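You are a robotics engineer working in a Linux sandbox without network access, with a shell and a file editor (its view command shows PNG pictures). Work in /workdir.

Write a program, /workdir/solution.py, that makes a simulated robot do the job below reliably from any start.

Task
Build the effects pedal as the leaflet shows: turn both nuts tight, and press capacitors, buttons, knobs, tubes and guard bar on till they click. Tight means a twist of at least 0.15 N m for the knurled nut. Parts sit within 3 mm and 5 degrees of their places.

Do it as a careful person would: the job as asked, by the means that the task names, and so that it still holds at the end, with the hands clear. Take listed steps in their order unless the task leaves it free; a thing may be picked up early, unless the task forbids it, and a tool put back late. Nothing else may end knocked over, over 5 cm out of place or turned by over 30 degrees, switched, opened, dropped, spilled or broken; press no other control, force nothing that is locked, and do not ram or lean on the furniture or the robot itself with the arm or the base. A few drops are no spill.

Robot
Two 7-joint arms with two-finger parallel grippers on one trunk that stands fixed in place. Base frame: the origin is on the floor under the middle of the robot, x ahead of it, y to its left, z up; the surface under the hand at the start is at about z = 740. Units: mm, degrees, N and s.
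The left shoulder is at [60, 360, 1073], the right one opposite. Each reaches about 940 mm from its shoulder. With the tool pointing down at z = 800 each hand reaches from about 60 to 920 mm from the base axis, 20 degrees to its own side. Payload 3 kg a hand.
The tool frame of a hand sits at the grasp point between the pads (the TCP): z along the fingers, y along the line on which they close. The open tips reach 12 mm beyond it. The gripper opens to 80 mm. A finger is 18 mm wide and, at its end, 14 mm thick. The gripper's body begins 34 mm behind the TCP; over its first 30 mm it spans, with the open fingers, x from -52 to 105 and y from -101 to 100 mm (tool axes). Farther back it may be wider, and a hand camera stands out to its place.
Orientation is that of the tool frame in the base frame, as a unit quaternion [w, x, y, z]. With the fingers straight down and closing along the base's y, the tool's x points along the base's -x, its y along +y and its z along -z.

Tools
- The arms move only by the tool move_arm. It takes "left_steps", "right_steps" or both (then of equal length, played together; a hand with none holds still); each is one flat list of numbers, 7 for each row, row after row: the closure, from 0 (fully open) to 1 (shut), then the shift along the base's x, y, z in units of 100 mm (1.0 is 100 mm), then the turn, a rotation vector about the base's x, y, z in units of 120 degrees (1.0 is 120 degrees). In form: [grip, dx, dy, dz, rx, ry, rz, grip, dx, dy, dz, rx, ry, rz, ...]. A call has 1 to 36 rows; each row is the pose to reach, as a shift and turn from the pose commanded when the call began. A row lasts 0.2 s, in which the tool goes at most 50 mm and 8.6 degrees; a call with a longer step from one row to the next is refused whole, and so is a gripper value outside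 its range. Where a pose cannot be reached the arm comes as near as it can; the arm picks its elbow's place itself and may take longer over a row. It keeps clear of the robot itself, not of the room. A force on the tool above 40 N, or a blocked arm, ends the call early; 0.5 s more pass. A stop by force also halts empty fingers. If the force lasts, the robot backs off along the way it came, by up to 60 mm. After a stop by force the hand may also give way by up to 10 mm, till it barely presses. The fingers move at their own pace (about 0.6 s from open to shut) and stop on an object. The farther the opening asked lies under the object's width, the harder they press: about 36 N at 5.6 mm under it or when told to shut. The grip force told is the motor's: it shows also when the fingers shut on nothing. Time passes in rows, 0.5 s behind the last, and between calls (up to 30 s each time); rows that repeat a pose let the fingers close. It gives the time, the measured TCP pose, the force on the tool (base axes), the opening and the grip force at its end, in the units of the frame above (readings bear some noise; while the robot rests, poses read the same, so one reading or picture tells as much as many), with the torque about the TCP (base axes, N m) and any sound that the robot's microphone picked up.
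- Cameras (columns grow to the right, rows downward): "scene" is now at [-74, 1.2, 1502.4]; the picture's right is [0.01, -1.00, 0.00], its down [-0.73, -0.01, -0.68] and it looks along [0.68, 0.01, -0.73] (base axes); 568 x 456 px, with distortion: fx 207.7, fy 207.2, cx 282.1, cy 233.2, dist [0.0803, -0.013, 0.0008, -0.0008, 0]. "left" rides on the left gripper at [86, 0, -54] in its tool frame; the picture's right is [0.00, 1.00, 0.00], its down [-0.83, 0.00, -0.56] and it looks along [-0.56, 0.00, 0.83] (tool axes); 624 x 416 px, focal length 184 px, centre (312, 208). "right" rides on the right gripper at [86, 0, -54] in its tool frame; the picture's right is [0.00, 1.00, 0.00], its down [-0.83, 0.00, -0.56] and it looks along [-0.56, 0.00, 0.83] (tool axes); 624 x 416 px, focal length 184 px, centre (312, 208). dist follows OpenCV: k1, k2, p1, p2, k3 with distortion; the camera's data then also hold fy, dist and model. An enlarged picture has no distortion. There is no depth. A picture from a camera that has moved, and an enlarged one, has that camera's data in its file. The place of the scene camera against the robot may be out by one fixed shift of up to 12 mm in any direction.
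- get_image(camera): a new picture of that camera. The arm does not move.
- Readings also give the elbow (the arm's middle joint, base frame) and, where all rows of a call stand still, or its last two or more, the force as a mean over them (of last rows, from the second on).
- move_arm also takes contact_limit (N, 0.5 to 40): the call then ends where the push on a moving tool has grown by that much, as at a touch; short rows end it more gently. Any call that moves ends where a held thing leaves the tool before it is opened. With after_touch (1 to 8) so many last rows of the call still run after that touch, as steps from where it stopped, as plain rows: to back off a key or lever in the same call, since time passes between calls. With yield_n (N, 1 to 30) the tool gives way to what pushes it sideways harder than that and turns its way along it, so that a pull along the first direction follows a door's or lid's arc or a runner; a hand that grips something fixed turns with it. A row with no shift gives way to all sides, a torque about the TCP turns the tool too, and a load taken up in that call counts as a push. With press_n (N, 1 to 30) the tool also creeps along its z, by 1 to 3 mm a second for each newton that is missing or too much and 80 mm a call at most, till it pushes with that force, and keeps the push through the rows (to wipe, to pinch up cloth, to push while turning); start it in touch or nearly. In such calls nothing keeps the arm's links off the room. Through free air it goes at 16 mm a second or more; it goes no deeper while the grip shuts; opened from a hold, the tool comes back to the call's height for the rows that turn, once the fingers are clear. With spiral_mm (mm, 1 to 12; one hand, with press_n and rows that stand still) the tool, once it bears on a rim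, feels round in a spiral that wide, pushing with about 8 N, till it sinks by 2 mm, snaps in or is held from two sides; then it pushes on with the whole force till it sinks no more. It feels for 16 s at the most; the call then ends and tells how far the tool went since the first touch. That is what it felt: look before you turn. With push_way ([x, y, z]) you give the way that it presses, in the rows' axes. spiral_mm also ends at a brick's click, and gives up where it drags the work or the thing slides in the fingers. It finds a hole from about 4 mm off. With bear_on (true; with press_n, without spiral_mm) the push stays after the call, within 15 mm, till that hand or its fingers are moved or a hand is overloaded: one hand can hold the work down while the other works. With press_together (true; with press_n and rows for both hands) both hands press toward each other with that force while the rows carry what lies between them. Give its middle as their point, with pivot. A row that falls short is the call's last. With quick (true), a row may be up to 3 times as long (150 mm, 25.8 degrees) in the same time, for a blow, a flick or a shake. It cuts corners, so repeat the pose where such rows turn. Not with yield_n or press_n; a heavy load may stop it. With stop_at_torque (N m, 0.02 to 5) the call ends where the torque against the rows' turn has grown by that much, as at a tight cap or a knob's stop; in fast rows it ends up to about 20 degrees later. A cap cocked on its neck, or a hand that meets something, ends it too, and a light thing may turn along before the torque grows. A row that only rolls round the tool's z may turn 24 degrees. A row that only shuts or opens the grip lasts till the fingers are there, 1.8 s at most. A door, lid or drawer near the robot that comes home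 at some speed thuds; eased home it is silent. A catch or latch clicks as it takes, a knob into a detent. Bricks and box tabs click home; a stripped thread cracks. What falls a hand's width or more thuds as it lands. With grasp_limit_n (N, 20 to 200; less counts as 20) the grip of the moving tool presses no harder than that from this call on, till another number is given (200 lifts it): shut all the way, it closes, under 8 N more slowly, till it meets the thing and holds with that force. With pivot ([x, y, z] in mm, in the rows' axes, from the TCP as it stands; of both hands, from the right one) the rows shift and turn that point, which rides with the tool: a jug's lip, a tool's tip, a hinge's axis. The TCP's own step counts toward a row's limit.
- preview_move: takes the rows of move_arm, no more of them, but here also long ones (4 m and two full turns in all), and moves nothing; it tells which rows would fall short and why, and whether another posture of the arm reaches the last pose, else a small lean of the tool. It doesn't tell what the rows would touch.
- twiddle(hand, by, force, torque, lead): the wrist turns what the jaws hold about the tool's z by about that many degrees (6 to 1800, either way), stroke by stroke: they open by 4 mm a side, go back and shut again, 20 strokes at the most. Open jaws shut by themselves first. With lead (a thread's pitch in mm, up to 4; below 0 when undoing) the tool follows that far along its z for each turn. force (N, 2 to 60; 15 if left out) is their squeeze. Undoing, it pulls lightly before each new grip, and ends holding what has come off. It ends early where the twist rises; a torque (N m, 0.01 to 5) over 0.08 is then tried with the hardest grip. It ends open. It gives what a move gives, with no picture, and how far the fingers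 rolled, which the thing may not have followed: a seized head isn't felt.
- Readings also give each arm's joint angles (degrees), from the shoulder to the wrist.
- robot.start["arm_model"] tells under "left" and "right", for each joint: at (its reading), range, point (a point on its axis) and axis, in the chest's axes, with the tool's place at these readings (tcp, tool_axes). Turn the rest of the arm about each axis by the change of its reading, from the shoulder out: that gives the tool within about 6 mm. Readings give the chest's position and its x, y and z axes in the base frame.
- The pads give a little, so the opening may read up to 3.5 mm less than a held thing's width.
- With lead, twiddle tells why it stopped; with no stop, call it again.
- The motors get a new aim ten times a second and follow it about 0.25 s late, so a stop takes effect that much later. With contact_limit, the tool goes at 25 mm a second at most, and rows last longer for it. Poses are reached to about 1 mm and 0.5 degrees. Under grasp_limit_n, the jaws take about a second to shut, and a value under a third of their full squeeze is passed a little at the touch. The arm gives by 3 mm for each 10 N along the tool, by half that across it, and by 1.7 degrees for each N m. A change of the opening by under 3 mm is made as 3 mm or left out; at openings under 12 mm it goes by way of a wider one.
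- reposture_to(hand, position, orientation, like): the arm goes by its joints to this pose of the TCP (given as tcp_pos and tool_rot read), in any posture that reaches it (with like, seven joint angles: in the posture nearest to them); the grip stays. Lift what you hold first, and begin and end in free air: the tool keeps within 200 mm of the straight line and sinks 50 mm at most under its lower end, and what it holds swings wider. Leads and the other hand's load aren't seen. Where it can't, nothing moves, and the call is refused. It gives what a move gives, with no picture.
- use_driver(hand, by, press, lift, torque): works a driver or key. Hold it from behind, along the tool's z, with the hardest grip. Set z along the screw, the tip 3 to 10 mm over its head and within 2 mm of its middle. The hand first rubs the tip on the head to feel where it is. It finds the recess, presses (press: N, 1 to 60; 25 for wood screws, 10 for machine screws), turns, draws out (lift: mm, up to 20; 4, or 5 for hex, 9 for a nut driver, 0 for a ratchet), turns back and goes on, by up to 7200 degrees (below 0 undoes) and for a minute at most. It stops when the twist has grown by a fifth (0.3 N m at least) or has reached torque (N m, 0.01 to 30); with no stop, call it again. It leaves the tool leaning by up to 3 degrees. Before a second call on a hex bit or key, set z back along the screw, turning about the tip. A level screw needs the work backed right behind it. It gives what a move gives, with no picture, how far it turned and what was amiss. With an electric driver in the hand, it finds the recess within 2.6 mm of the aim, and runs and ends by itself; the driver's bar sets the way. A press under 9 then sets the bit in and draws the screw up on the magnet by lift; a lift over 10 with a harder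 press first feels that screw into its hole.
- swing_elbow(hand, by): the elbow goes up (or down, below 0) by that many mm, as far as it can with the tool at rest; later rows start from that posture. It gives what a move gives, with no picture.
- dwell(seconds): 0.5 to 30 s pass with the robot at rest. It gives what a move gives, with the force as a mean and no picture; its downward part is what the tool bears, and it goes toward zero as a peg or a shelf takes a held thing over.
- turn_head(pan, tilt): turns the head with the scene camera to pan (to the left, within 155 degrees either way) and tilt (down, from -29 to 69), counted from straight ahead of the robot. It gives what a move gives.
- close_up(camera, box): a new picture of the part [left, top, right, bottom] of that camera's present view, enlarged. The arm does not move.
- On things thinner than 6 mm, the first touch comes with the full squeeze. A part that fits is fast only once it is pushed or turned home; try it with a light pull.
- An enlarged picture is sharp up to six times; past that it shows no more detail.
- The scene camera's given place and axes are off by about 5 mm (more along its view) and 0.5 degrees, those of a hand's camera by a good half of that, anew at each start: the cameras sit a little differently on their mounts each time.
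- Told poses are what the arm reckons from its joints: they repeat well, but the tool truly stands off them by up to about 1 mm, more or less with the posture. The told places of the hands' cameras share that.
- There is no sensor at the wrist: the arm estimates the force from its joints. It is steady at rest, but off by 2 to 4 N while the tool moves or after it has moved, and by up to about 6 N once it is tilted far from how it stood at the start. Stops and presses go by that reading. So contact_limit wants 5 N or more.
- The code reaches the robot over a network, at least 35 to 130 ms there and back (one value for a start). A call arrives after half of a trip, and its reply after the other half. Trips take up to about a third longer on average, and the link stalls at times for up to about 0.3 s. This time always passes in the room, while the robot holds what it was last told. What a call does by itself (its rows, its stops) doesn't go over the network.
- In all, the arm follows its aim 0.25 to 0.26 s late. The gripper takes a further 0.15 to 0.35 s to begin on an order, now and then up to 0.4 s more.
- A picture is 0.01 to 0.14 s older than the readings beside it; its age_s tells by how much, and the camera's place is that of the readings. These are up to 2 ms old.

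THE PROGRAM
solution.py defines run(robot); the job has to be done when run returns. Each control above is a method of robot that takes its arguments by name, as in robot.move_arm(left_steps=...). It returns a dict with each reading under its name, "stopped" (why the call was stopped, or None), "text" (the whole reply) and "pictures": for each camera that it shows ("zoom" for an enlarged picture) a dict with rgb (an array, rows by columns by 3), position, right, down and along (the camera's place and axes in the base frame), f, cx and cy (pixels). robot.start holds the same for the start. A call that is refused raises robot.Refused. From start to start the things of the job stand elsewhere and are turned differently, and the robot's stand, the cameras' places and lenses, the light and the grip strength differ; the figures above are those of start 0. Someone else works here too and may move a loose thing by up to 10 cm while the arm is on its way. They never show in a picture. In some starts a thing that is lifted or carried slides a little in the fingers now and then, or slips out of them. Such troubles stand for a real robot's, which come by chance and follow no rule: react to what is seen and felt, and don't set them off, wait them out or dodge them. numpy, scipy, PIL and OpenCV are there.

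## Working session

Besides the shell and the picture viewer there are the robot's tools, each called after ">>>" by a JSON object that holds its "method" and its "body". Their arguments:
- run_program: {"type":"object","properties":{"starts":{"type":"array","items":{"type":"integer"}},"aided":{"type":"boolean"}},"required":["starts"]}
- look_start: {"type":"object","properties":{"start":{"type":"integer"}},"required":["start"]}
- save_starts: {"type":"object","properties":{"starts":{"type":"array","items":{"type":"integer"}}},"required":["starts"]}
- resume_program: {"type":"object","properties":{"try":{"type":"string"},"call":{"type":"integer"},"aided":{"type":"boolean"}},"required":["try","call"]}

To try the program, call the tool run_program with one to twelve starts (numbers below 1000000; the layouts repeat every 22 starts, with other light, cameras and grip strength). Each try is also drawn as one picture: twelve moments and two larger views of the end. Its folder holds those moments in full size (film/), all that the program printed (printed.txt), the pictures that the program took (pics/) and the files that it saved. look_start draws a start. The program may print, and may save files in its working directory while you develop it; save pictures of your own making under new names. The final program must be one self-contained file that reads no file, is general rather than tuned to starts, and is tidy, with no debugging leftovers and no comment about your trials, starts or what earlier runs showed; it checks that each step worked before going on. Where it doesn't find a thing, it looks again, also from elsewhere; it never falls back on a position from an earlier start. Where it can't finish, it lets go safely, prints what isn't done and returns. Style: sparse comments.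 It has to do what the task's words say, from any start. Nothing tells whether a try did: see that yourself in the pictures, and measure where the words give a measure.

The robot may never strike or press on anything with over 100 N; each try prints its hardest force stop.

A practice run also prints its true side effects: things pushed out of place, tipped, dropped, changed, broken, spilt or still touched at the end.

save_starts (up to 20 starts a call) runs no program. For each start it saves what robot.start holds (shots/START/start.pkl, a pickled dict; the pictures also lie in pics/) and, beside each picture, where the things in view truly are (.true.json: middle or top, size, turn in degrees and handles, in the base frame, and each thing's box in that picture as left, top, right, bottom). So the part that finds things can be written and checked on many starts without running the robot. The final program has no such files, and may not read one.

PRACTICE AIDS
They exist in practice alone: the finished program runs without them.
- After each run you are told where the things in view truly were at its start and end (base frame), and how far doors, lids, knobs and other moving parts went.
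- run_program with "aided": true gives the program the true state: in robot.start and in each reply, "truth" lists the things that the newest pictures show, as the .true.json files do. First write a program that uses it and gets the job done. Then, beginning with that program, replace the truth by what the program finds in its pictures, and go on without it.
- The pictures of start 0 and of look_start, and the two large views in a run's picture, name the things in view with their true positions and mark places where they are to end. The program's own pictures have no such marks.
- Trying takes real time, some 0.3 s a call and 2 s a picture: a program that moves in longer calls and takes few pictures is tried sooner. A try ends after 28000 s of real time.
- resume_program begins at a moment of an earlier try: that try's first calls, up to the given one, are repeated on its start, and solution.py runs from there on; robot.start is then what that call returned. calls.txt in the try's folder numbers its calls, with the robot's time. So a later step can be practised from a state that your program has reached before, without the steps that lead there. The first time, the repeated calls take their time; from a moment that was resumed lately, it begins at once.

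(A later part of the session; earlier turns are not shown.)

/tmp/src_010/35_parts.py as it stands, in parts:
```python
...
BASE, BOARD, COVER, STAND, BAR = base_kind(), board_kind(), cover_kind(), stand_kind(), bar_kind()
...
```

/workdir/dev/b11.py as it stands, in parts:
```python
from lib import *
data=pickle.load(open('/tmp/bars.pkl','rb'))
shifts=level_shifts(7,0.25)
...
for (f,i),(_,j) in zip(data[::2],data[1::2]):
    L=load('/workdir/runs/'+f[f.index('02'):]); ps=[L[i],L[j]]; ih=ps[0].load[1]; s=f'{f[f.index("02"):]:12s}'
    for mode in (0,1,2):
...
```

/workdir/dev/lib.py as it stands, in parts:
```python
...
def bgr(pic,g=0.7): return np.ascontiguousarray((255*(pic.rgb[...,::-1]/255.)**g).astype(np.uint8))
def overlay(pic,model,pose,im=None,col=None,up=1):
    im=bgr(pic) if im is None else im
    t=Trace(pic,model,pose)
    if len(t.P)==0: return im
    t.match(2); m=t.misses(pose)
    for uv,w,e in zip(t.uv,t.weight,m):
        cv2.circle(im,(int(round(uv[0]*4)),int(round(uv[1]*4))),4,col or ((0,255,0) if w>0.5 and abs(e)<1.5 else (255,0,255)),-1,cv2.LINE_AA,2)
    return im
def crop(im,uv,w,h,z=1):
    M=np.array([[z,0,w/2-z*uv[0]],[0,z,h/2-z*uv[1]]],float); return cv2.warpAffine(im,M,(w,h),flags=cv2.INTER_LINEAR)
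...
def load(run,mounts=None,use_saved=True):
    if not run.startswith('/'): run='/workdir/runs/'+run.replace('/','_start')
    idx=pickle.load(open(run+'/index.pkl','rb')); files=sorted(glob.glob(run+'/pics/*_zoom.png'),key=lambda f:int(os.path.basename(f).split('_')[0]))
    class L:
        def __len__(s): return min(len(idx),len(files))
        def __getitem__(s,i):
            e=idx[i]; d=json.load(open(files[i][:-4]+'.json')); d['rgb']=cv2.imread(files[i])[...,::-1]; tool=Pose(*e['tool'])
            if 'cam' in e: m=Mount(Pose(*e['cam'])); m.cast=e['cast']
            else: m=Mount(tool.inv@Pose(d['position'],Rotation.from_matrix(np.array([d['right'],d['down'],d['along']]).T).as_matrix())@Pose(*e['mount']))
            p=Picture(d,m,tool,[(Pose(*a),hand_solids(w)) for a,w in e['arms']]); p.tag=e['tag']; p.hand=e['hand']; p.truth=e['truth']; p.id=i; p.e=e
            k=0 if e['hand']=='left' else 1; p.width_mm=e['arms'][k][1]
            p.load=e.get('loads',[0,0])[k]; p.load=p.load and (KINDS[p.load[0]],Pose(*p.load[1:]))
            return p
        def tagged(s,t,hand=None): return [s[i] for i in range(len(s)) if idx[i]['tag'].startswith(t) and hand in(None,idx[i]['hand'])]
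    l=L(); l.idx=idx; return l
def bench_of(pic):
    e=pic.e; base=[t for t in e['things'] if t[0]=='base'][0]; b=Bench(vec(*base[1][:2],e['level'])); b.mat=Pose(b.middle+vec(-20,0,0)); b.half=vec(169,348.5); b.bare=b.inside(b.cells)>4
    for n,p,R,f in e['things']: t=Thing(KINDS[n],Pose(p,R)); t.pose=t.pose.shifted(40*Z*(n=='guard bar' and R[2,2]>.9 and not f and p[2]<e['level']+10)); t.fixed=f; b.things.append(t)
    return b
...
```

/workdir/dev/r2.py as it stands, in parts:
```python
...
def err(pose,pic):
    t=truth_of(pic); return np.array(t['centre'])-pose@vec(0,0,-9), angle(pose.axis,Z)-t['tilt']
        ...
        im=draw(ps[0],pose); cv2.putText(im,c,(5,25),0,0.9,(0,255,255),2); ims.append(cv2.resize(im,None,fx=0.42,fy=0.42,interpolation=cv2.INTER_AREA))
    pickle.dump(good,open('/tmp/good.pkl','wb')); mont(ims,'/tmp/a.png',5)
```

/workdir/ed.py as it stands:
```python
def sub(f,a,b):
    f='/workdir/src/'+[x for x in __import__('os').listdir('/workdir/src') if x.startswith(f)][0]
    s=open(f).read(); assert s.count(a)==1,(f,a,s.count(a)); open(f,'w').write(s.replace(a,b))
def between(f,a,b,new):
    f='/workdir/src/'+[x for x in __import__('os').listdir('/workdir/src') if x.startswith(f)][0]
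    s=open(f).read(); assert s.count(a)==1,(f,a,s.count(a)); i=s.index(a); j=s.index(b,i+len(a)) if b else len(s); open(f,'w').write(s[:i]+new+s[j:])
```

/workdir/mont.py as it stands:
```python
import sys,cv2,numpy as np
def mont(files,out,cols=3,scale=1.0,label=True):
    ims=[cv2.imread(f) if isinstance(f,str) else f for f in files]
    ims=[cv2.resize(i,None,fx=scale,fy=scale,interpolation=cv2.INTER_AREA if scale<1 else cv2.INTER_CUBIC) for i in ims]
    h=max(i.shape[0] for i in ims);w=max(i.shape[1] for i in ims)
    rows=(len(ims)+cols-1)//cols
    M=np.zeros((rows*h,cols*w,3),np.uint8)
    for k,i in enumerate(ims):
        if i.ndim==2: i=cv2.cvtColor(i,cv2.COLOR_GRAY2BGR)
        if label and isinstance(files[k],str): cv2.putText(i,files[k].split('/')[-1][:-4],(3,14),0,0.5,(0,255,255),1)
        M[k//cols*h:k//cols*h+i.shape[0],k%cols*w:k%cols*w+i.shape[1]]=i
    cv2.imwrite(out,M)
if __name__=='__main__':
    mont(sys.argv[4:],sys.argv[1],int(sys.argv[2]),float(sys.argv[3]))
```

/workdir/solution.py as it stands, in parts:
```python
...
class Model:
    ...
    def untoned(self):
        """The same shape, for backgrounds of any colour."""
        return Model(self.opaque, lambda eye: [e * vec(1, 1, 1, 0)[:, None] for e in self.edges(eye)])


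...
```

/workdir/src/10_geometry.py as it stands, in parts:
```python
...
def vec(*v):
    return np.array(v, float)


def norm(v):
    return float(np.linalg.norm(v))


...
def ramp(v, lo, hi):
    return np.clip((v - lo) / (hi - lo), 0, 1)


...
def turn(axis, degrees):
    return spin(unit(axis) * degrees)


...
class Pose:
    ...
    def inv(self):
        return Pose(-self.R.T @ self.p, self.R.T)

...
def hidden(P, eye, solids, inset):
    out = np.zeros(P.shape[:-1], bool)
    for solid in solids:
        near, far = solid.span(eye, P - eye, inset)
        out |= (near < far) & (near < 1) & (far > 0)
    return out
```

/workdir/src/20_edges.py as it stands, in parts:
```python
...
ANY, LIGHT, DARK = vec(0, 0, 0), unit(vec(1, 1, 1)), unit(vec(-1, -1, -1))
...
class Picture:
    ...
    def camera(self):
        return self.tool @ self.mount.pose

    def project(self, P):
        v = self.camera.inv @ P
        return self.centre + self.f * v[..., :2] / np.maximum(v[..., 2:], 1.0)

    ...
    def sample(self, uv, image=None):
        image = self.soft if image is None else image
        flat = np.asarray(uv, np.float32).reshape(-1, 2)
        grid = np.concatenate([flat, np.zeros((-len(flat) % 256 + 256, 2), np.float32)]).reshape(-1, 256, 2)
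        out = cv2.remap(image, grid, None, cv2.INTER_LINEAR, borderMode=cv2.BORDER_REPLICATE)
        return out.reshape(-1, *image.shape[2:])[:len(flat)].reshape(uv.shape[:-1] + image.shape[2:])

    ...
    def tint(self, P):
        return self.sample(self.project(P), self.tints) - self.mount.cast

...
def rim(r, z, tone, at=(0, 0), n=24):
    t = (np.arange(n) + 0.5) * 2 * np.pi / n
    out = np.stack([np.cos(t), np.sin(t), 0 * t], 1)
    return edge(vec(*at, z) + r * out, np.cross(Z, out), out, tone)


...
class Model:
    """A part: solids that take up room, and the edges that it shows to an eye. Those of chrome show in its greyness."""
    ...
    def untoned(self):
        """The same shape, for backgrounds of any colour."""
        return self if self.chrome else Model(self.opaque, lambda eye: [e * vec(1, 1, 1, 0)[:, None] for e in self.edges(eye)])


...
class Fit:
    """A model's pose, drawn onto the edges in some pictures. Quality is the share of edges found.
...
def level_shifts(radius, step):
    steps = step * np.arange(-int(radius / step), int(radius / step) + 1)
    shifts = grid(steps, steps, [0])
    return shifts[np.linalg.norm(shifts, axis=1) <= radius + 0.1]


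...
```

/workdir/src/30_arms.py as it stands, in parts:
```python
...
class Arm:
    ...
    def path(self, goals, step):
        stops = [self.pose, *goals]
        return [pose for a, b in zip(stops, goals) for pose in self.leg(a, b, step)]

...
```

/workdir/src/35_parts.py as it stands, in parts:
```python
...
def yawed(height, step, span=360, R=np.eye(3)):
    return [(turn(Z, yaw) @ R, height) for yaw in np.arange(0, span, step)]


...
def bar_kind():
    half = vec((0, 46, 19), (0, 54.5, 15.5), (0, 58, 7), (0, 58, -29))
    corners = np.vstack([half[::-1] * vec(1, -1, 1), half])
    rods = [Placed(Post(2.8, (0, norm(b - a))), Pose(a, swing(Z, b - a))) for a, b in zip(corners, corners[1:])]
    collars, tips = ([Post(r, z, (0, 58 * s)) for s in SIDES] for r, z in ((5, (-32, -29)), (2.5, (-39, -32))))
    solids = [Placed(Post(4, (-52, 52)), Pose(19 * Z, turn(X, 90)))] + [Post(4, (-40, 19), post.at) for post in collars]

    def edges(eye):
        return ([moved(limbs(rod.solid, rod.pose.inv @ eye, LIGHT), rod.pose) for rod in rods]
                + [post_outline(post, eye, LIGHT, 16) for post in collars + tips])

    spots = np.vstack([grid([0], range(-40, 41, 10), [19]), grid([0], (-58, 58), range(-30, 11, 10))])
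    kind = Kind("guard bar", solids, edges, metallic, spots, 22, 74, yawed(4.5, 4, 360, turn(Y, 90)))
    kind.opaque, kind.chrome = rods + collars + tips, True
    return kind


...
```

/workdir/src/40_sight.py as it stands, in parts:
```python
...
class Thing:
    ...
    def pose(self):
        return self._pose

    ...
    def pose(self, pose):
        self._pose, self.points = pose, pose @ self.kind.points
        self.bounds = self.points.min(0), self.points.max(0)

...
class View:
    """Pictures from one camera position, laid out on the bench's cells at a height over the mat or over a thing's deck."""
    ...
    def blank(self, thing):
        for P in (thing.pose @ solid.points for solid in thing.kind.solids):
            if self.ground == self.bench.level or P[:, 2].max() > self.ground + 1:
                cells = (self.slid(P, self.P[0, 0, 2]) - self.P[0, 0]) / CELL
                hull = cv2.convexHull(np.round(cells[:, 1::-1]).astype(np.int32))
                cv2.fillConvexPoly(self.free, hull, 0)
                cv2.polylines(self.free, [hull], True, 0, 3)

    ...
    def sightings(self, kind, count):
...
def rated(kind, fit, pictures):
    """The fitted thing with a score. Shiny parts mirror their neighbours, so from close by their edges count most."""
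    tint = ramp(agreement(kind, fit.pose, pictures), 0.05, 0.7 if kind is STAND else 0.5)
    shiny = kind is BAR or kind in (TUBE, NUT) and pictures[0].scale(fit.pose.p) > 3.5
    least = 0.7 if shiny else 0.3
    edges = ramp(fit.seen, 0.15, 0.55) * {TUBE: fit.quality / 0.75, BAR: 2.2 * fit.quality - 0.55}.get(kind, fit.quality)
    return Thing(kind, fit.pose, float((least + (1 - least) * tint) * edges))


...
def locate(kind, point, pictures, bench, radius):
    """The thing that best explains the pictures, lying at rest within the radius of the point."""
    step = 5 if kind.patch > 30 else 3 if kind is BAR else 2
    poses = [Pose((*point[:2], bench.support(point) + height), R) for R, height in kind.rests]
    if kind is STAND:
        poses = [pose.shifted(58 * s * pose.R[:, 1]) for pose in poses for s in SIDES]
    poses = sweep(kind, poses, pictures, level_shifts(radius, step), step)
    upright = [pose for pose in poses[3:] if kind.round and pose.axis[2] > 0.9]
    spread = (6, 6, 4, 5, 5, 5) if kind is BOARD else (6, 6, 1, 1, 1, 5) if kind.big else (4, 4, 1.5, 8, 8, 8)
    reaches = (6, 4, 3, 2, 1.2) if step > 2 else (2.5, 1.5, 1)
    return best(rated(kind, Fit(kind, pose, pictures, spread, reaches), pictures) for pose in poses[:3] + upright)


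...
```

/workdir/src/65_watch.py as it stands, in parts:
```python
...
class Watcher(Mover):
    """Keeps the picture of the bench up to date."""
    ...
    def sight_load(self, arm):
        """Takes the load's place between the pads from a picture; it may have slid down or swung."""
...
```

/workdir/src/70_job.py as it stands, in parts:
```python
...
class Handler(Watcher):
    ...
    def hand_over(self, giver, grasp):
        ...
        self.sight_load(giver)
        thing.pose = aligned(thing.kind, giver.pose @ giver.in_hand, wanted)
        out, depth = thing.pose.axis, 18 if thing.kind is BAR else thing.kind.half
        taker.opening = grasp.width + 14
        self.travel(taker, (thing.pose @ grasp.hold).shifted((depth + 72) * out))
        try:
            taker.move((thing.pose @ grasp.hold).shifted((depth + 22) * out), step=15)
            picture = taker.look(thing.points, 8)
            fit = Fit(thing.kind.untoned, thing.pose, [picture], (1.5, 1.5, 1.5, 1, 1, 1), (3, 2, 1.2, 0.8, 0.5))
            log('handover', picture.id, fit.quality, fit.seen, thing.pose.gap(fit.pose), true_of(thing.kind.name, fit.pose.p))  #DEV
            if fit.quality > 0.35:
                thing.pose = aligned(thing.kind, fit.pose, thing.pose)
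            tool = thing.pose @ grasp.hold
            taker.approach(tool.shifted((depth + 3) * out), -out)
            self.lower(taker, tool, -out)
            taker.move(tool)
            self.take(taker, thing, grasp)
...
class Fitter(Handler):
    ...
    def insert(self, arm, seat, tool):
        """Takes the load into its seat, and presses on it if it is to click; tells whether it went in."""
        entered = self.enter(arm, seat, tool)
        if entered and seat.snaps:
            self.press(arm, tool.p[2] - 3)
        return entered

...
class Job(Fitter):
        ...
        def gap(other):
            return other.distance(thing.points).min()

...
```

```bash
cd /workdir && python - <<'E'
import sys; sys.path.insert(0,'/workdir')
from ed import *
sub('40','BAR: 2.2 * fit.quality - 0.55','BAR: 2 * fit.quality - 0.35')
E
cd dev && cat p4.py | head -40; cat > r9.py <<'E'
from r2 import *
def groups(run,lo,hi):
    L=load(run); g=[]
    for i in range(lo,min(hi,len(L))):
        e=L.idx[i]
        if g and norm(L.idx[g[-1][-1]]['tool'][0]-e['tool'][0])<0.5 and L.idx[g[-1][-1]]['hand']==e['hand']: g[-1].append(i)
        else: g.append([i])
    return [(run,x) for x in g if len(x)==4]
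def job(a):
    run,ids=a; L=load(run); ps=[L[i] for i in ids]; b=bench_of(ps[0]); b.things=[t for t in b.things if t.kind is not BAR]
    v=View(ps,b)
    for t in b.things: v.blank(t)
    t0=time.time(); f=v.sightings(BAR,4); tr=[t for p in ps for t in p.truth if 'guard' in t['name']]
    c=np.array(tr[0]['centre']) if tr else None
    return f'{run} {ids[0]} {ps[0].hand[0]} true {c} '+' '.join(f'{t.score:.2f}@{norm(t.pose@vec(0,0,-9)-c) if tr else -1:.0f}' for t in sorted(f,key=lambda t:-t.score))+f' {time.time()-t0:.0f}s'
if __name__=='__main__':
    from multiprocessing import Pool
    G=groups('022/40',134,215)+groups('022/36',164,230)+groups('022/54',150,190)+groups('023/10',28,36)+groups('018/6',140,170)
    with Pool(2) as P:
        for s in P.imap(job,G): print(s)
E
export OMP_NUM_THREADS=1; time python r9.py
```

```text
from p1 import *
import lib
OUT=[]
def _log(*a):
    if a[0] in('TROUBLE','BUG'): OUT.append('!!'+str(a[1]))
for m in (lib,sys.modules['p1'],sys.modules[__name__]): m.log=_log
class Fake(Job):
    def set_up(s): pass
    def inspect(s,t):
        if t.kind.round and t.pose.axis[2]<-.9 and t.kind is NUT: t.pose=flipped(t.pose)
        t.inspected=True
    def survey(s,k): pass
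    def free_hands(s):
        for a in s.arms:
            if a.load: s.set_aside(a)
    def pick(s,t,r):
        a=r.arm; a.load,a.grasp,a.in_hand,a.origin=t,r.grasp,r.grasp.hold.inv,r.pose; s.bench.things.remove(t); OUT.append(f'{t.kind.name[:3]}:{a.name[0]}{r.cost:.0f}')
    def put_down(s,a,pose):
        t,a.load=a.load,None; t.pose=at_rest(t.kind,pose,s.bench) if a.grasp.tipped is not None else pose; s.bench.things.append(t); t.inspected=False; OUT[-1]+='>'+'T'*(a.grasp.tipped is not None)
    def hand_over(s,g,grasp):
        a=s.rig.other(g); a.load,a.grasp,a.in_hand,a.origin,g.load=g.load,grasp,grasp.hold.inv,None,None; OUT[-1]+='H'; return a
    def mount(s,a):
        r=s.planner(a.load).seating(a,a.grasp); t,a.load=a.load,None
        seat=min((q for q in s.seats if q.kind is t.kind and not q.thing),key=lambda q:norm(s.place(q).p-r.pose.p))
        t.pose,t.fixed,seat.thing,seat.done=r.pose,True,t,True; s.bench.things.append(t); ln=angle(r.tool.axis,-Z); OUT[-1]+=(f'^{ln:.0f}' if ln>3 else '')+'.'
lib.dump_bench=lambda j:0
def play(s,change=None):
    OUT.clear(); t0=time.time(); job=Fake(R0(s)); job.bench,B=world(s,None); job.base=job.bench.of(BASE)[0]
    if change: change(job)
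    try: job.work()
    except Stuck as e: OUT.append('STUCK '+str(e))
    o=[]
    for x in OUT:
        if not o or o[-1]!=x or not x.startswith('!!'): o.append(x)
    return B,time.time()-t0,o,job
if __name__=='__main__':
  for s in map(int,sys.argv[1:]):
    B,t,o,_=play(s); print(s,B[:2].astype(int),'%.0fs'%t,*o,flush=True)
022/40 135 l true [ 891. -240.  755.] 0.13@295 0.12@307 0.11@423 0.04@161 16s
022/40 139 r true [ 891. -240.  755.] 0.72@5 0.69@5 0.68@5 0.64@11 14s
022/40 143 l true [ 891. -240.  755.] 0.68@11 0.66@9 0.62@10 0.40@48 13s
022/40 147 r true [ 891. -240.  755.] 0.96@3 0.93@3 0.91@10 0.07@178 32s
022/40 155 l true [ 891. -240.  755.] 0.22@306 0.12@423 0.12@306 0.05@213 16s
022/40 159 r true [ 891. -240.  755.] 0.71@6 0.68@5 0.68@6 0.64@11 15s
022/40 163 l true [ 891. -240.  755.] 0.67@12 0.67@10 0.66@10 0.39@48 13s
022/40 167 r true [ 891. -240.  755.] 0.97@3 0.95@3 0.95@3 0.06@178 33s
022/40 173 l true [ 891. -240.  755.] 0.17@158 0.13@294 0.12@422 0.02@359 16s
022/40 177 r true [ 891. -240.  755.] 0.72@4 0.71@3 0.68@5 0.65@11 13s
022/40 181 l true [ 891. -240.  755.] 0.76@10 0.74@11 0.41@48 0.09@578 13s
022/40 185 r true [ 891. -240.  755.] 0.98@3 0.95@3 0.95@3 0.08@172 32s
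022/40 193 l true [ 891. -240.  755.] 0.32@317 0.32@317 0.02@20 0.01@292 23s
022/40 197 r true [ 891. -240.  755.] 0.75@7 0.73@7 0.70@7 0.65@12 18s
022/40 201 l true [ 891. -240.  755.] 0.27@624 0.27@624 0.27@625 0.03@184 9s
022/40 205 r true [ 891. -240.  755.] 0.94@4 0.25@389 0.25@389 0.09@359 12s
022/40 211 l true [ 891. -240.  755.] 0.23@317 0.19@153 0.12@295 0.09@423 15s
022/36 165 l true [ 670. -246.  761.] 0.21@295 0.16@501 0.04@447 -0.00@492 13s
022/36 169 r true [ 670. -246.  761.] 0.71@6 0.70@6 0.69@6 0.20@374 15s
022/36 177 l true [ 670. -246.  761.] 0.21@295 0.03@372 0.01@492 0.01@492 13s
022/36 181 r true [ 670. -246.  761.] 0.72@7 0.71@7 0.70@7 0.18@374 14s
022/36 203 l true [708.  -8. 754.] 0.40@9 0.40@9 0.21@413 0.04@87 11s
022/36 207 r true [708.  -8. 754.] 0.39@8 0.39@8 0.27@373 0.22@410 10s
022/36 218 l true [456. -98. 754.] 1.15@2 1.15@2 1.15@2 0.32@215 9s
022/36 222 r true [456. -98. 754.] 1.23@2 1.16@2 0.18@13 0.16@85 13s
022/54 159 l true [887.  75. 754.] 0.84@3 0.84@3 0.84@3 0.07@133 13s
022/54 163 r true [887.  75. 754.] 0.89@2 0.89@2 0.89@2 0.07@352 12s
023/10 28 l true [ 774. -150.  754.] 0.04@193 0.03@194 0.02@100 -0.01@223 8s
023/10 32 r true [ 774. -150.  754.] 0.20@115 0.14@326 0.04@281 -0.01@221 15s
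018/6 145 l true [738. -27. 773.] 0.19@59 0.16@23 0.04@322 -0.02@82 14s
018/6 149 r true [738. -27. 773.] 0.21@26 0.19@21 0.19@21 0.08@327 12s
018/6 153 l true [738. -27. 773.] 0.45@28 0.44@28 0.43@26 0.43@26 30s
018/6 157 r true [738. -27. 773.] 0.45@21 0.38@26 0.38@26 0.35@28 31s
018/6 166 l true [738. -27. 773.] 0.16@23 0.14@21 0.03@327 -0.04@82 14s
real	4m45.352s
user	8m52.983s
sys	0m27.329s
```

```bash
cd /workdir && python - <<'E'
import sys; sys.path.insert(0,'/workdir')
from ed import *
sub('40','step = 5 if kind.patch > 30 else 3 if kind is BAR else 2','step = 5 if kind.patch > 30 else 4 if kind is BAR else 2')
sub('35','yawed(4.5, 4, 360, turn(Y, 90))','yawed(4.5, 6, 360, turn(Y, 90))')
E
cd dev && cat > r10.py <<'E'
from r2 import *
import lib
class A: pass
def fake(p):
    a=A(); a.pose=p.tool; a.load=Thing(BAR,Pose()); a.in_hand=p.load[1]; a.look=lambda *x:p; a.name=p.hand; return a
lib.log=lambda *a:None
ims=[]
for c in ['021/32:143','021/32:158','022/36:188','022/54:145','022/76:143','023/10:39','023/14:35','023/2:27','023/5:27','018/0:109','018/10:49','021/32:145']:
    run,i=c.split(':'); L=load(run); p=L[int(i)]; a=fake(p); before=a.in_hand; t0=time.time()
    Watcher.sight_load(None,a); pose=p.tool@a.in_hand
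    f=Fit(BAR,pose,[p],(.01,)*6,(.5,))
    s=f'{c} q {f.quality:.2f} {time.time()-t0:.1f}s {before.gap(a.in_hand).round(1)} err {err(pose,p)[0].round(1)} {err(pose,p)[1]:.0f}'
    im=overlay(p,BAR,pose,((p.greyness-200)*1.6).astype(np.uint8)); cv2.putText(im,c,(3,22),0,0.9,(0,255,255),2); ims.append(cv2.resize(im,None,fx=0.52,fy=0.52,interpolation=cv2.INTER_AREA))
    q=L[int(i)+1]
    if q.hand!=p.hand and not q.load and c[:3]!='018':
        for reaches,spread in (((3, 2, 1.2, 0.8, 0.5),(1.5, 1.5, 1.5, 1, 1, 1)),((6,4,2.5,1.5,1),(3,3,3,3,3,3))):
            f=Fit(BAR,pose,[q],spread,reaches); s+=f' | H q {f.quality:.2f} err {err(f.pose,q)[0].round(1)} {err(f.pose,q)[1]:.0f}'
        im=overlay(q,BAR,f.pose,((q.greyness-200)*1.6).astype(np.uint8)); ims.append(cv2.resize(im,None,fx=0.52,fy=0.52,interpolation=cv2.INTER_AREA))
    print(s)
mont(ims[:16],'/tmp/a.png',4)
E
python r10.py
```

```text
021/32:143 q 0.04 0.5s [0. 0. 0. 0. 0. 0.] err [  3.   11.2 -14.2] -3 | H q 0.13 err [  2.9  12.3 -15.5] -3 | H q 0.23 err [ -1.7  11.5 -16.7] -5
021/32:158 q 0.27 0.5s [0. 0. 0. 0. 0. 0.] err [-0.2  2.4 -1.2] -2 | H q 0.48 err [-1.7  2.3  0.1] -0 | H q 0.36 err [0.4 0.4 0.6] -2
022/36:188 q 0.05 0.5s [0. 0. 0. 0. 0. 0.] err [-0.2  3.3  0.9] -7 | H q 0.62 err [-0.5  2.2  0.1] -7 | H q 0.61 err [-1.1  2.2  0.2] -6
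022/54:145 q 0.05 0.5s [0. 0. 0. 0. 0. 0.] err [  3.6  11.6 -15.8] -4 | H q 0.17 err [  3.2  11.1 -16. ] -4 | H q 0.19 err [  4.9  13.6 -17.6] 1
022/76:143 q 0.02 0.5s [0. 0. 0. 0. 0. 0.] err [  2.8   8.1 -14.9] -7 | H q 0.16 err [  2.7   7.5 -13.5] -7 | H q 0.23 err [  1.7   4.8 -11.5] -13
023/10:39 q 0.04 0.5s [0. 0. 0. 0. 0. 0.] err [  2.7  13.3 -12.2] -3 | H q 0.05 err [  2.6  13.8 -13.3] -3 | H q 0.15 err [  1.1  12.8 -17.2] -7
023/14:35 q 0.04 0.5s [0. 0. 0. 0. 0. 0.] err [  5.3  16.1 -18.6] -6 | H q 0.12 err [  3.9  15.1 -17.5] -5 | H q 0.16 err [  1.5  12.6 -16.4] -6
023/2:27 q 0.18 0.5s [0. 0. 0. 0. 0. 0.] err [-0.9 -1.1 -2. ] -3 | H q 0.57 err [-0.1 -1.2 -1.1] -2 | H q 0.60 err [ 0.7 -0.5 -0.6] -1
023/5:27 q 0.16 0.5s [0. 0. 0. 0. 0. 0.] err [-0.1  1.   0.3] -2 | H q 0.65 err [0.6 1.4 0.6] -2 | H q 0.64 err [1.2 1.  0.3] -2
018/0:109 q 0.20 0.0s [0. 0. 0. 0. 0. 0.] err [-1.4  0.1 -1.8] 3
018/10:49 q 0.18 0.0s [0. 0. 0. 0. 0. 0.] err [0.  0.5 0. ] 0
021/32:145 q 0.06 0.5s [0. 0. 0. 0. 0. 0.] err [  3.4  -1.4 -20.7] -8
```

View /tmp/a.png

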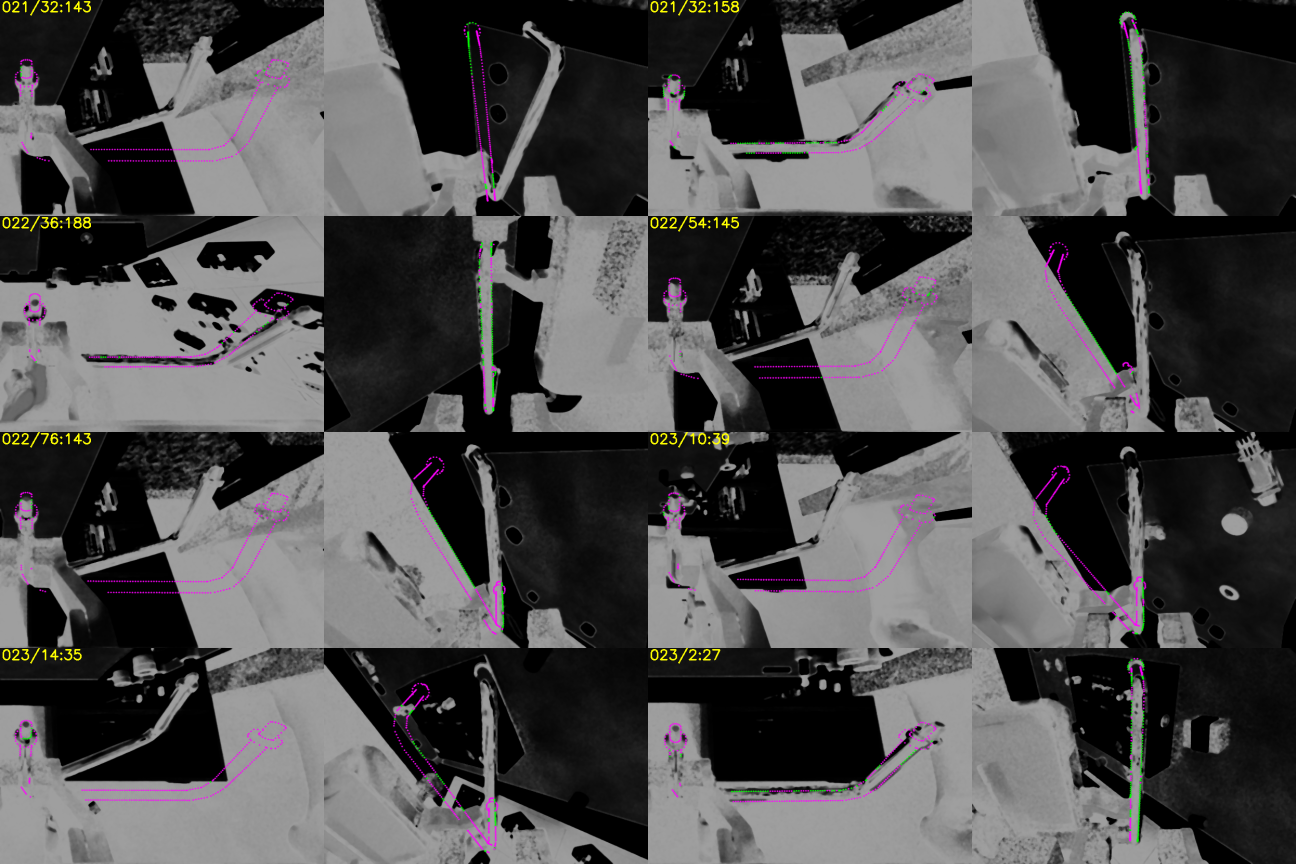

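```bash
cd /workdir && python - <<'E'
import sys; sys.path.insert(0,'/workdir')
from ed import *
sub('20','''        return self if self.chrome else Model(self.opaque,''','''        return Model(self.opaque,''')
sub('70','''fit = Fit(thing.kind.untoned, thing.pose, [picture], (1.5, 1.5, 1.5, 1, 1, 1), (3, 2, 1.2, 0.8, 0.5))''','''model = BAR if thing.kind is BAR else thing.kind.untoned
            fit = Fit(model, thing.pose, [picture], (1.5, 1.5, 1.5, 1, 1, 1), (3, 2, 1.2, 0.8, 0.5))''')
E
cd dev && python r10.py; cat > r11.py <<'E'
from lib import *
data=pickle.load(open('/tmp/bars.pkl','rb'))
ims=[]
for (f,i) in data[1::2][-12:]:
    L=load('/workdir/runs/'+f[f.index('02'):]); p=L[i]; pose=p.tool@p.load[1]
    a=overlay(p,BAR,pose,((p.greyness-200)*1.6).astype(np.uint8)); b=bgr(p)
    eye=pose.inv@p.camera.p; uv=p.project(pose@vec(0,58*np.sign(eye[1]),-25))
    ims+= [crop(b,uv,216,260,1.3),crop(a,uv,216,260,1.3)]; cv2.putText(ims[-2],f[f.index('02'):]+f':{i}',(3,14),0,0.45,(0,255,255),1)
mont(ims,'/tmp/a.png',6)
E
python r11.py
```

```text
021/32:143 q 0.39 0.5s [-4.3 -2.7 17.3 17.2  1.8  3.7] err [ 0.4  0.6 -0.2] -2 | H q 0.42 err [ 1.7  0.1 -0.5] -2 | H q 0.45 err [ 1.9 -1.4 -3.3] -0
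021/32:158 q 0.32 0.5s [-0.5 -0.1  0.5  0.3  0.4  0. ] err [-0.2  1.7 -1.1] -2 | H q 0.46 err [ 0.7  1.4 -0.1] -1 | H q 0.37 err [ 0.3 -0.7 -0.3] -2
022/36:188 q 0.05 0.4s [0. 0. 0. 0. 0. 0.] err [-0.2  3.3  0.9] -7 | H q 0.62 err [-0.5  2.2  0.1] -7 | H q 0.61 err [-1.1  2.2  0.2] -6
022/54:145 q 0.40 0.5s [-3.  -2.9 17.1 17.6  2.4  3.3] err [ 0.8  2.3 -1.5] -2 | H q 0.40 err [-1.4  1.3 -0.5] -0 | H q 0.41 err [ 0.4  0.6 -0.4] 1
022/76:143 q 0.28 0.5s [-1.4 -2.8 16.8 17.6  1.   3.5] err [-0.   0.5  0. ] -6 | H q 0.35 err [-0.4 -0.5  1.3] -6 | H q 0.40 err [-2.2 -3.4 -0.7] -5
023/10:39 q 0.14 0.5s [-3.9 -2.1 19.  14.9  0.9  3.4] err [ 0.7 -0.3  1.5] -3 | H q 0.39 err [-0.   0.2  1.1] -1 | H q 0.41 err [ 0.  -0.6 -0.1] -1
023/14:35 q 0.20 0.5s [ 1.7 -5.1 27.9 24.1  0.8  0.1] err [ 0.1 -2.3  2.2] -5 | H q 0.27 err [ 0.5 -1.9  0.6] -5 | H q 0.41 err [ 0.5 -3.   0.9] -6
023/2:27 q 0.19 0.5s [ 0.3 -0.  -0.1  0.5  0.9 -0.2] err [-0.9 -0.8 -2. ] -2 | H q 0.59 err [ 0. -1. -1.] -1 | H q 0.60 err [ 0.7 -0.4 -0.6] -1
023/5:27 q 0.19 0.5s [-0.5 -0.1  0.3  0.2  2.   0.1] err [-0.1  0.7 -0.1] -0 | H q 0.62 err [ 0.6  1.2 -0.1] -1 | H q 0.70 err [6.  0.3 0. ] -2
018/0:109 q 0.20 0.0s [0. 0. 0. 0. 0. 0.] err [-1.4  0.1 -1.8] 3
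018/10:49 q 0.18 0.0s [0. 0. 0. 0. 0. 0.] err [0.  0.5 0. ] 0
021/32:145 q 0.33 0.5s [-7.9 -4.1 25.4 20.9 -1.1  4.6] err [-0.7 -3.6  6. ] -9
```

View /tmp/a.png

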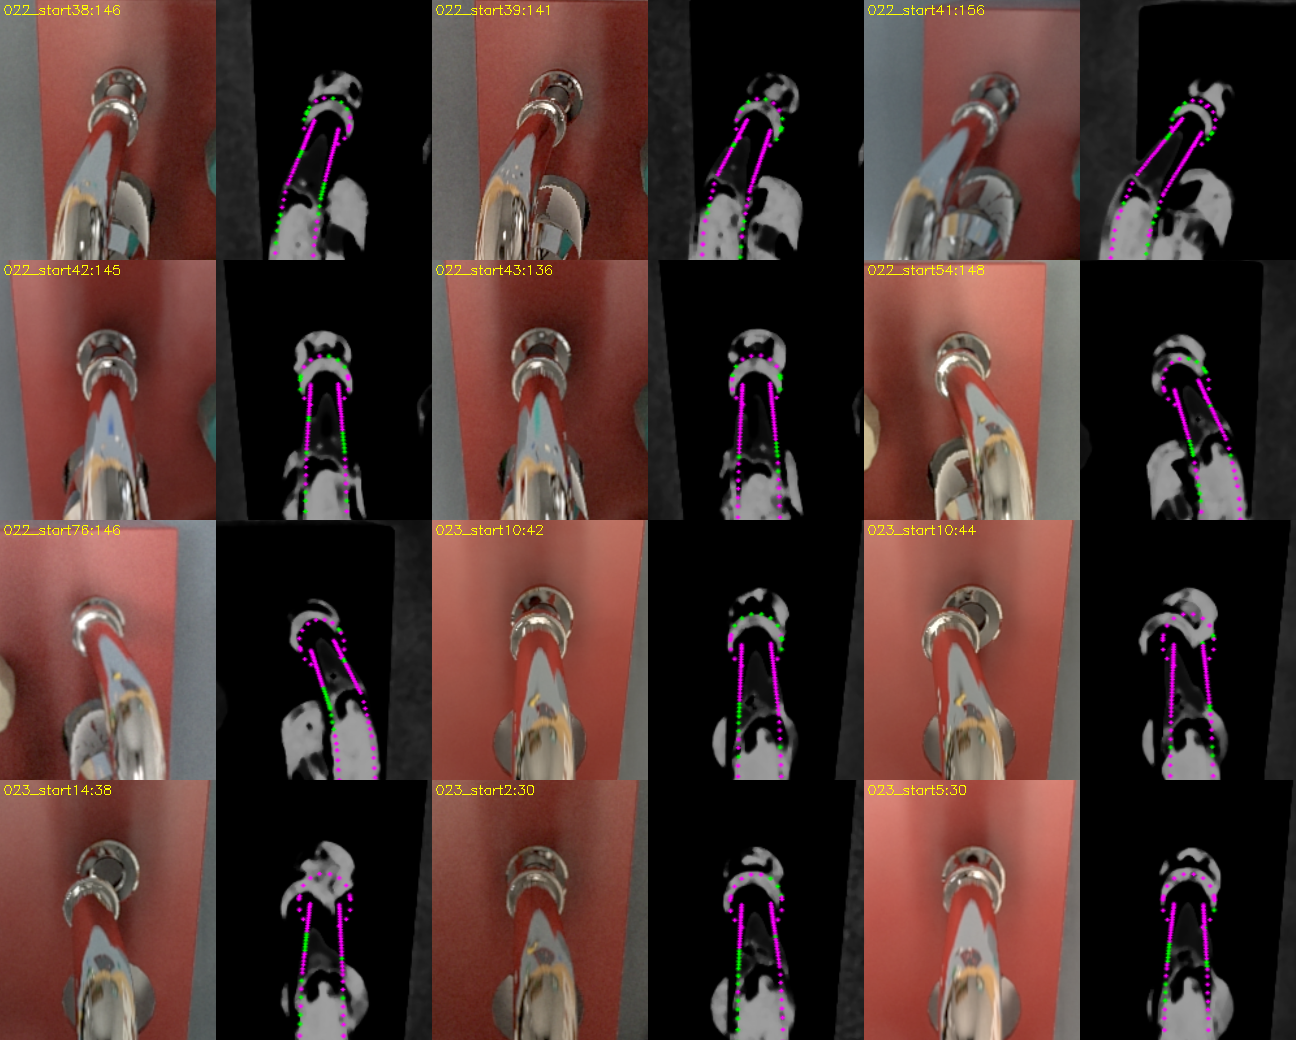

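```bash
cd /workdir/dev && cat > r12.py <<'E'
from lib import *
data=pickle.load(open('/tmp/bars.pkl','rb'))
shifts=level_shifts(7,0.25)
def score(p,ih,mode):
    pose=p.tool@ih; eye=pose.inv@p.camera.p; c=vec(0,58*np.sign(eye[1]),-29)
    ring=rim(1,0,ANY,n=48)[:,0]
    ring=ring[~hidden(c+4.9*ring,eye,BAR.solids[:3],0)]
    def at(r): return pose@(c+shifts[:,None]+r*ring)
    if mode==0:
        def g(r): return ramp(p.tint(at(r))[...,0],0.55,0.25)
        return (g(4.8)-g(6.2)/2-g(3.2)/2).mean(1)
    def g(r): return p.sample(p.project(at(r)),p.greyness)[...,0]/100
    if mode==1: return (g(4.8)-g(6.3)/2-g(3.2)/2).mean(1)
    if mode==2: return ((g(4.4)+g(5.1))/2-g(6.3)/3-g(3.2)*2/3).mean(1)
for (f,i),(_,j) in zip(data[::2],data[1::2]):
    L=load('/workdir/runs/'+f[f.index('02'):]); p=L[j]; ih=p.load[1]; s=f'{f[f.index("02"):]:12s}'
    for mode in (0,1,2):
        sc=score(p,ih,mode); b=shifts[sc.argmax()]; second=sc[np.linalg.norm(shifts-b,axis=1)>1.5].max()
        s+=f' | {b[0]:5.2f} {b[1]:5.2f} q{sc.max():.2f}/{second:.2f}'
    t=[t for t in p.truth if 'guard' in t['name']][0]; pose=p.tool@ih
    print(s,'true',(pose.inv@t['centre']+9*Z).round(1),t['tilt'])
E
python r12.py
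```

```text
020_start10  | -0.75  0.25 q0.83/0.45 | -0.75  0.25 q0.42/0.35 | -0.75  0.50 q0.37/0.32 true [ 0.7 -0.3  0.1] 0
020_start12  |  0.50  0.75 q0.89/0.54 |  0.50  0.50 q0.75/0.24 |  0.50  0.75 q0.71/0.23 true [0.3 0.7 0.3] 0
020_start14  |  0.50  1.00 q0.67/0.66 |  0.50  0.75 q0.74/0.44 |  0.50  0.75 q0.70/0.33 true [ 0.5 -0.   0.1] 1
020_start16  |  1.00  0.50 q0.78/0.46 |  0.75  0.50 q0.68/0.29 |  0.75  0.50 q0.66/0.21 true [0.5 0.3 0.1] 1
020_start7   |  0.75  0.75 q0.77/0.47 |  1.00  0.75 q0.70/0.34 |  1.00  0.75 q0.68/0.23 true [ 0.2  0.6 -0.1] 1
021_start22  |  0.00  0.75 q0.70/0.58 |  0.00  0.50 q0.73/0.45 |  0.00  0.50 q0.70/0.36 true [0.5 1.5 0.9] 1
021_start23  | -0.50  0.50 q0.77/0.68 | -0.50  0.50 q0.71/0.39 | -0.50  0.50 q0.68/0.33 true [ 0.  -0.3  0. ] 0
021_start24  |  0.50  1.50 q0.74/0.58 |  0.50  1.25 q0.67/0.37 |  0.50  1.25 q0.67/0.22 true [-0.1  0.3  0.3] 1
021_start25  | -0.25  0.00 q0.78/0.59 | -0.25  0.00 q0.73/0.39 | -0.25  0.00 q0.71/0.32 true [-1.   0.2 -0.1] 0
021_start26  |  0.75  0.75 q0.77/0.72 |  0.75  0.75 q0.78/0.49 |  0.75  0.75 q0.75/0.33 true [0.5 0.7 0.5] 1
021_start27  |  0.50  1.00 q0.70/0.63 |  0.50  0.75 q0.72/0.29 |  0.50  0.75 q0.70/0.20 true [ 0.6 -0.2  0.1] 1
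021_start28  |  0.25  1.75 q0.66/0.62 |  0.25  1.25 q0.56/0.45 |  0.25  1.25 q0.56/0.37 true [ 0.3  0.3 -0.7] 0
021_start29  | -0.25  0.25 q0.68/0.54 | -0.50  0.25 q0.67/0.42 | -0.25  0.25 q0.65/0.32 true [-0.5 -0.4 -0. ] 0
021_start30  |  0.00  0.50 q0.79/0.69 |  0.25  0.50 q0.71/0.34 |  0.00  0.75 q0.68/0.27 true [-0.4 -0.5  0.3] 0
021_start31  |  0.50  0.75 q0.72/0.65 |  0.50  0.75 q0.71/0.45 |  0.50  0.75 q0.70/0.29 true [ 1.  -0.1 -0.2] 1
021_start32  |  0.75  0.75 q0.76/0.49 |  0.75  0.50 q0.73/0.40 |  0.75  0.50 q0.71/0.33 true [ 0.5  0.5 -0. ] 1
021_start32  |  0.50  2.00 q0.68/0.56 |  0.50  2.00 q0.76/0.33 |  0.25  2.00 q0.73/0.24 true [ 1.5 -0.6  6.9] 1
021_start33  | -0.50  1.25 q0.75/0.70 | -0.25  1.25 q0.72/0.34 | -0.25  1.25 q0.68/0.29 true [-0.8  0.4 -0.3] 1
022_start34  |  0.25  0.50 q0.80/0.48 |  0.25  0.50 q0.71/0.42 |  0.25  0.50 q0.68/0.35 true [-0.3  0.8  0.2] 0
022_start35  |  0.25  0.50 q0.81/0.56 |  0.25  0.50 q0.63/0.19 |  0.25  0.50 q0.60/0.19 true [ 0.7 -0.6  0.4] 0
022_start36  | -1.25 -1.75 q0.65/0.38 | -1.00 -1.75 q0.62/0.25 | -1.00 -1.75 q0.65/0.21 true [-1.1 -2.2 -1.7] 2
022_start37  |  0.50  1.00 q0.72/0.49 |  0.50  0.50 q0.69/0.32 |  0.50  0.75 q0.69/0.25 true [ 0.1 -0.4 -0.2] 1
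022_start38  | -0.50  0.50 q0.82/0.59 | -0.50  0.50 q0.67/0.36 | -0.50  0.50 q0.64/0.30 true [-0.4 -0.5 -1. ] 1
022_start39  |  0.50  0.75 q0.84/0.72 |  0.50  0.50 q0.60/0.28 |  0.50  0.50 q0.56/0.21 true [-0.  0. -1.] 0
022_start41  |  0.50  0.75 q0.84/0.36 |  0.50  0.50 q0.65/0.31 |  0.75  0.75 q0.61/0.28 true [ 0.3 -0.3  0.5] 0
022_start42  | -0.50  1.00 q0.68/0.60 | -0.25  0.75 q0.75/0.53 | -0.25  0.75 q0.73/0.44 true [ 0.3 -0.2  0.9] 0
022_start43  |  0.25  1.00 q0.71/0.65 |  0.25  1.00 q0.70/0.46 |  0.25  1.00 q0.70/0.41 true [0.4 0.9 0.1] 1
022_start54  |  1.75 -1.00 q0.73/0.52 |  1.75 -1.00 q0.53/0.51 |  1.75 -1.00 q0.54/0.47 true [ 1.  -1.7 -0.4] 2
022_start76  |  1.75 -2.00 q0.77/0.46 |  1.75 -2.00 q0.71/0.18 |  1.50 -2.00 q0.67/0.16 true [ 0.  -1.9 -0.3] 1
023_start10  |  0.25  0.25 q0.86/0.66 |  0.25  0.00 q0.71/0.46 |  0.25  0.25 q0.68/0.39 true [ 1.  -0.3  1. ] 1
023_start10  |  4.00  0.00 q0.80/0.39 |  4.00 -0.25 q0.66/0.42 |  4.00 -0.25 q0.65/0.32 true [ 2.8 -0.5  1.8] 4
023_start14  |  3.50  1.50 q0.66/0.41 |  3.25  1.50 q0.61/0.23 |  3.25  1.50 q0.59/0.25 true [ 1.3 -0.1 -0.5] 5
023_start2   |  0.75 -0.25 q0.84/0.48 |  0.75 -0.25 q0.71/0.24 |  0.75 -0.25 q0.67/0.18 true [ 0.2 -1.  -0.4] 2
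023_start5   |  0.00 -0.75 q0.82/0.59 |  0.00 -1.00 q0.72/0.46 |  0.00 -1.00 q0.69/0.36 true [ 0.2 -0.9 -0.5] 1
```

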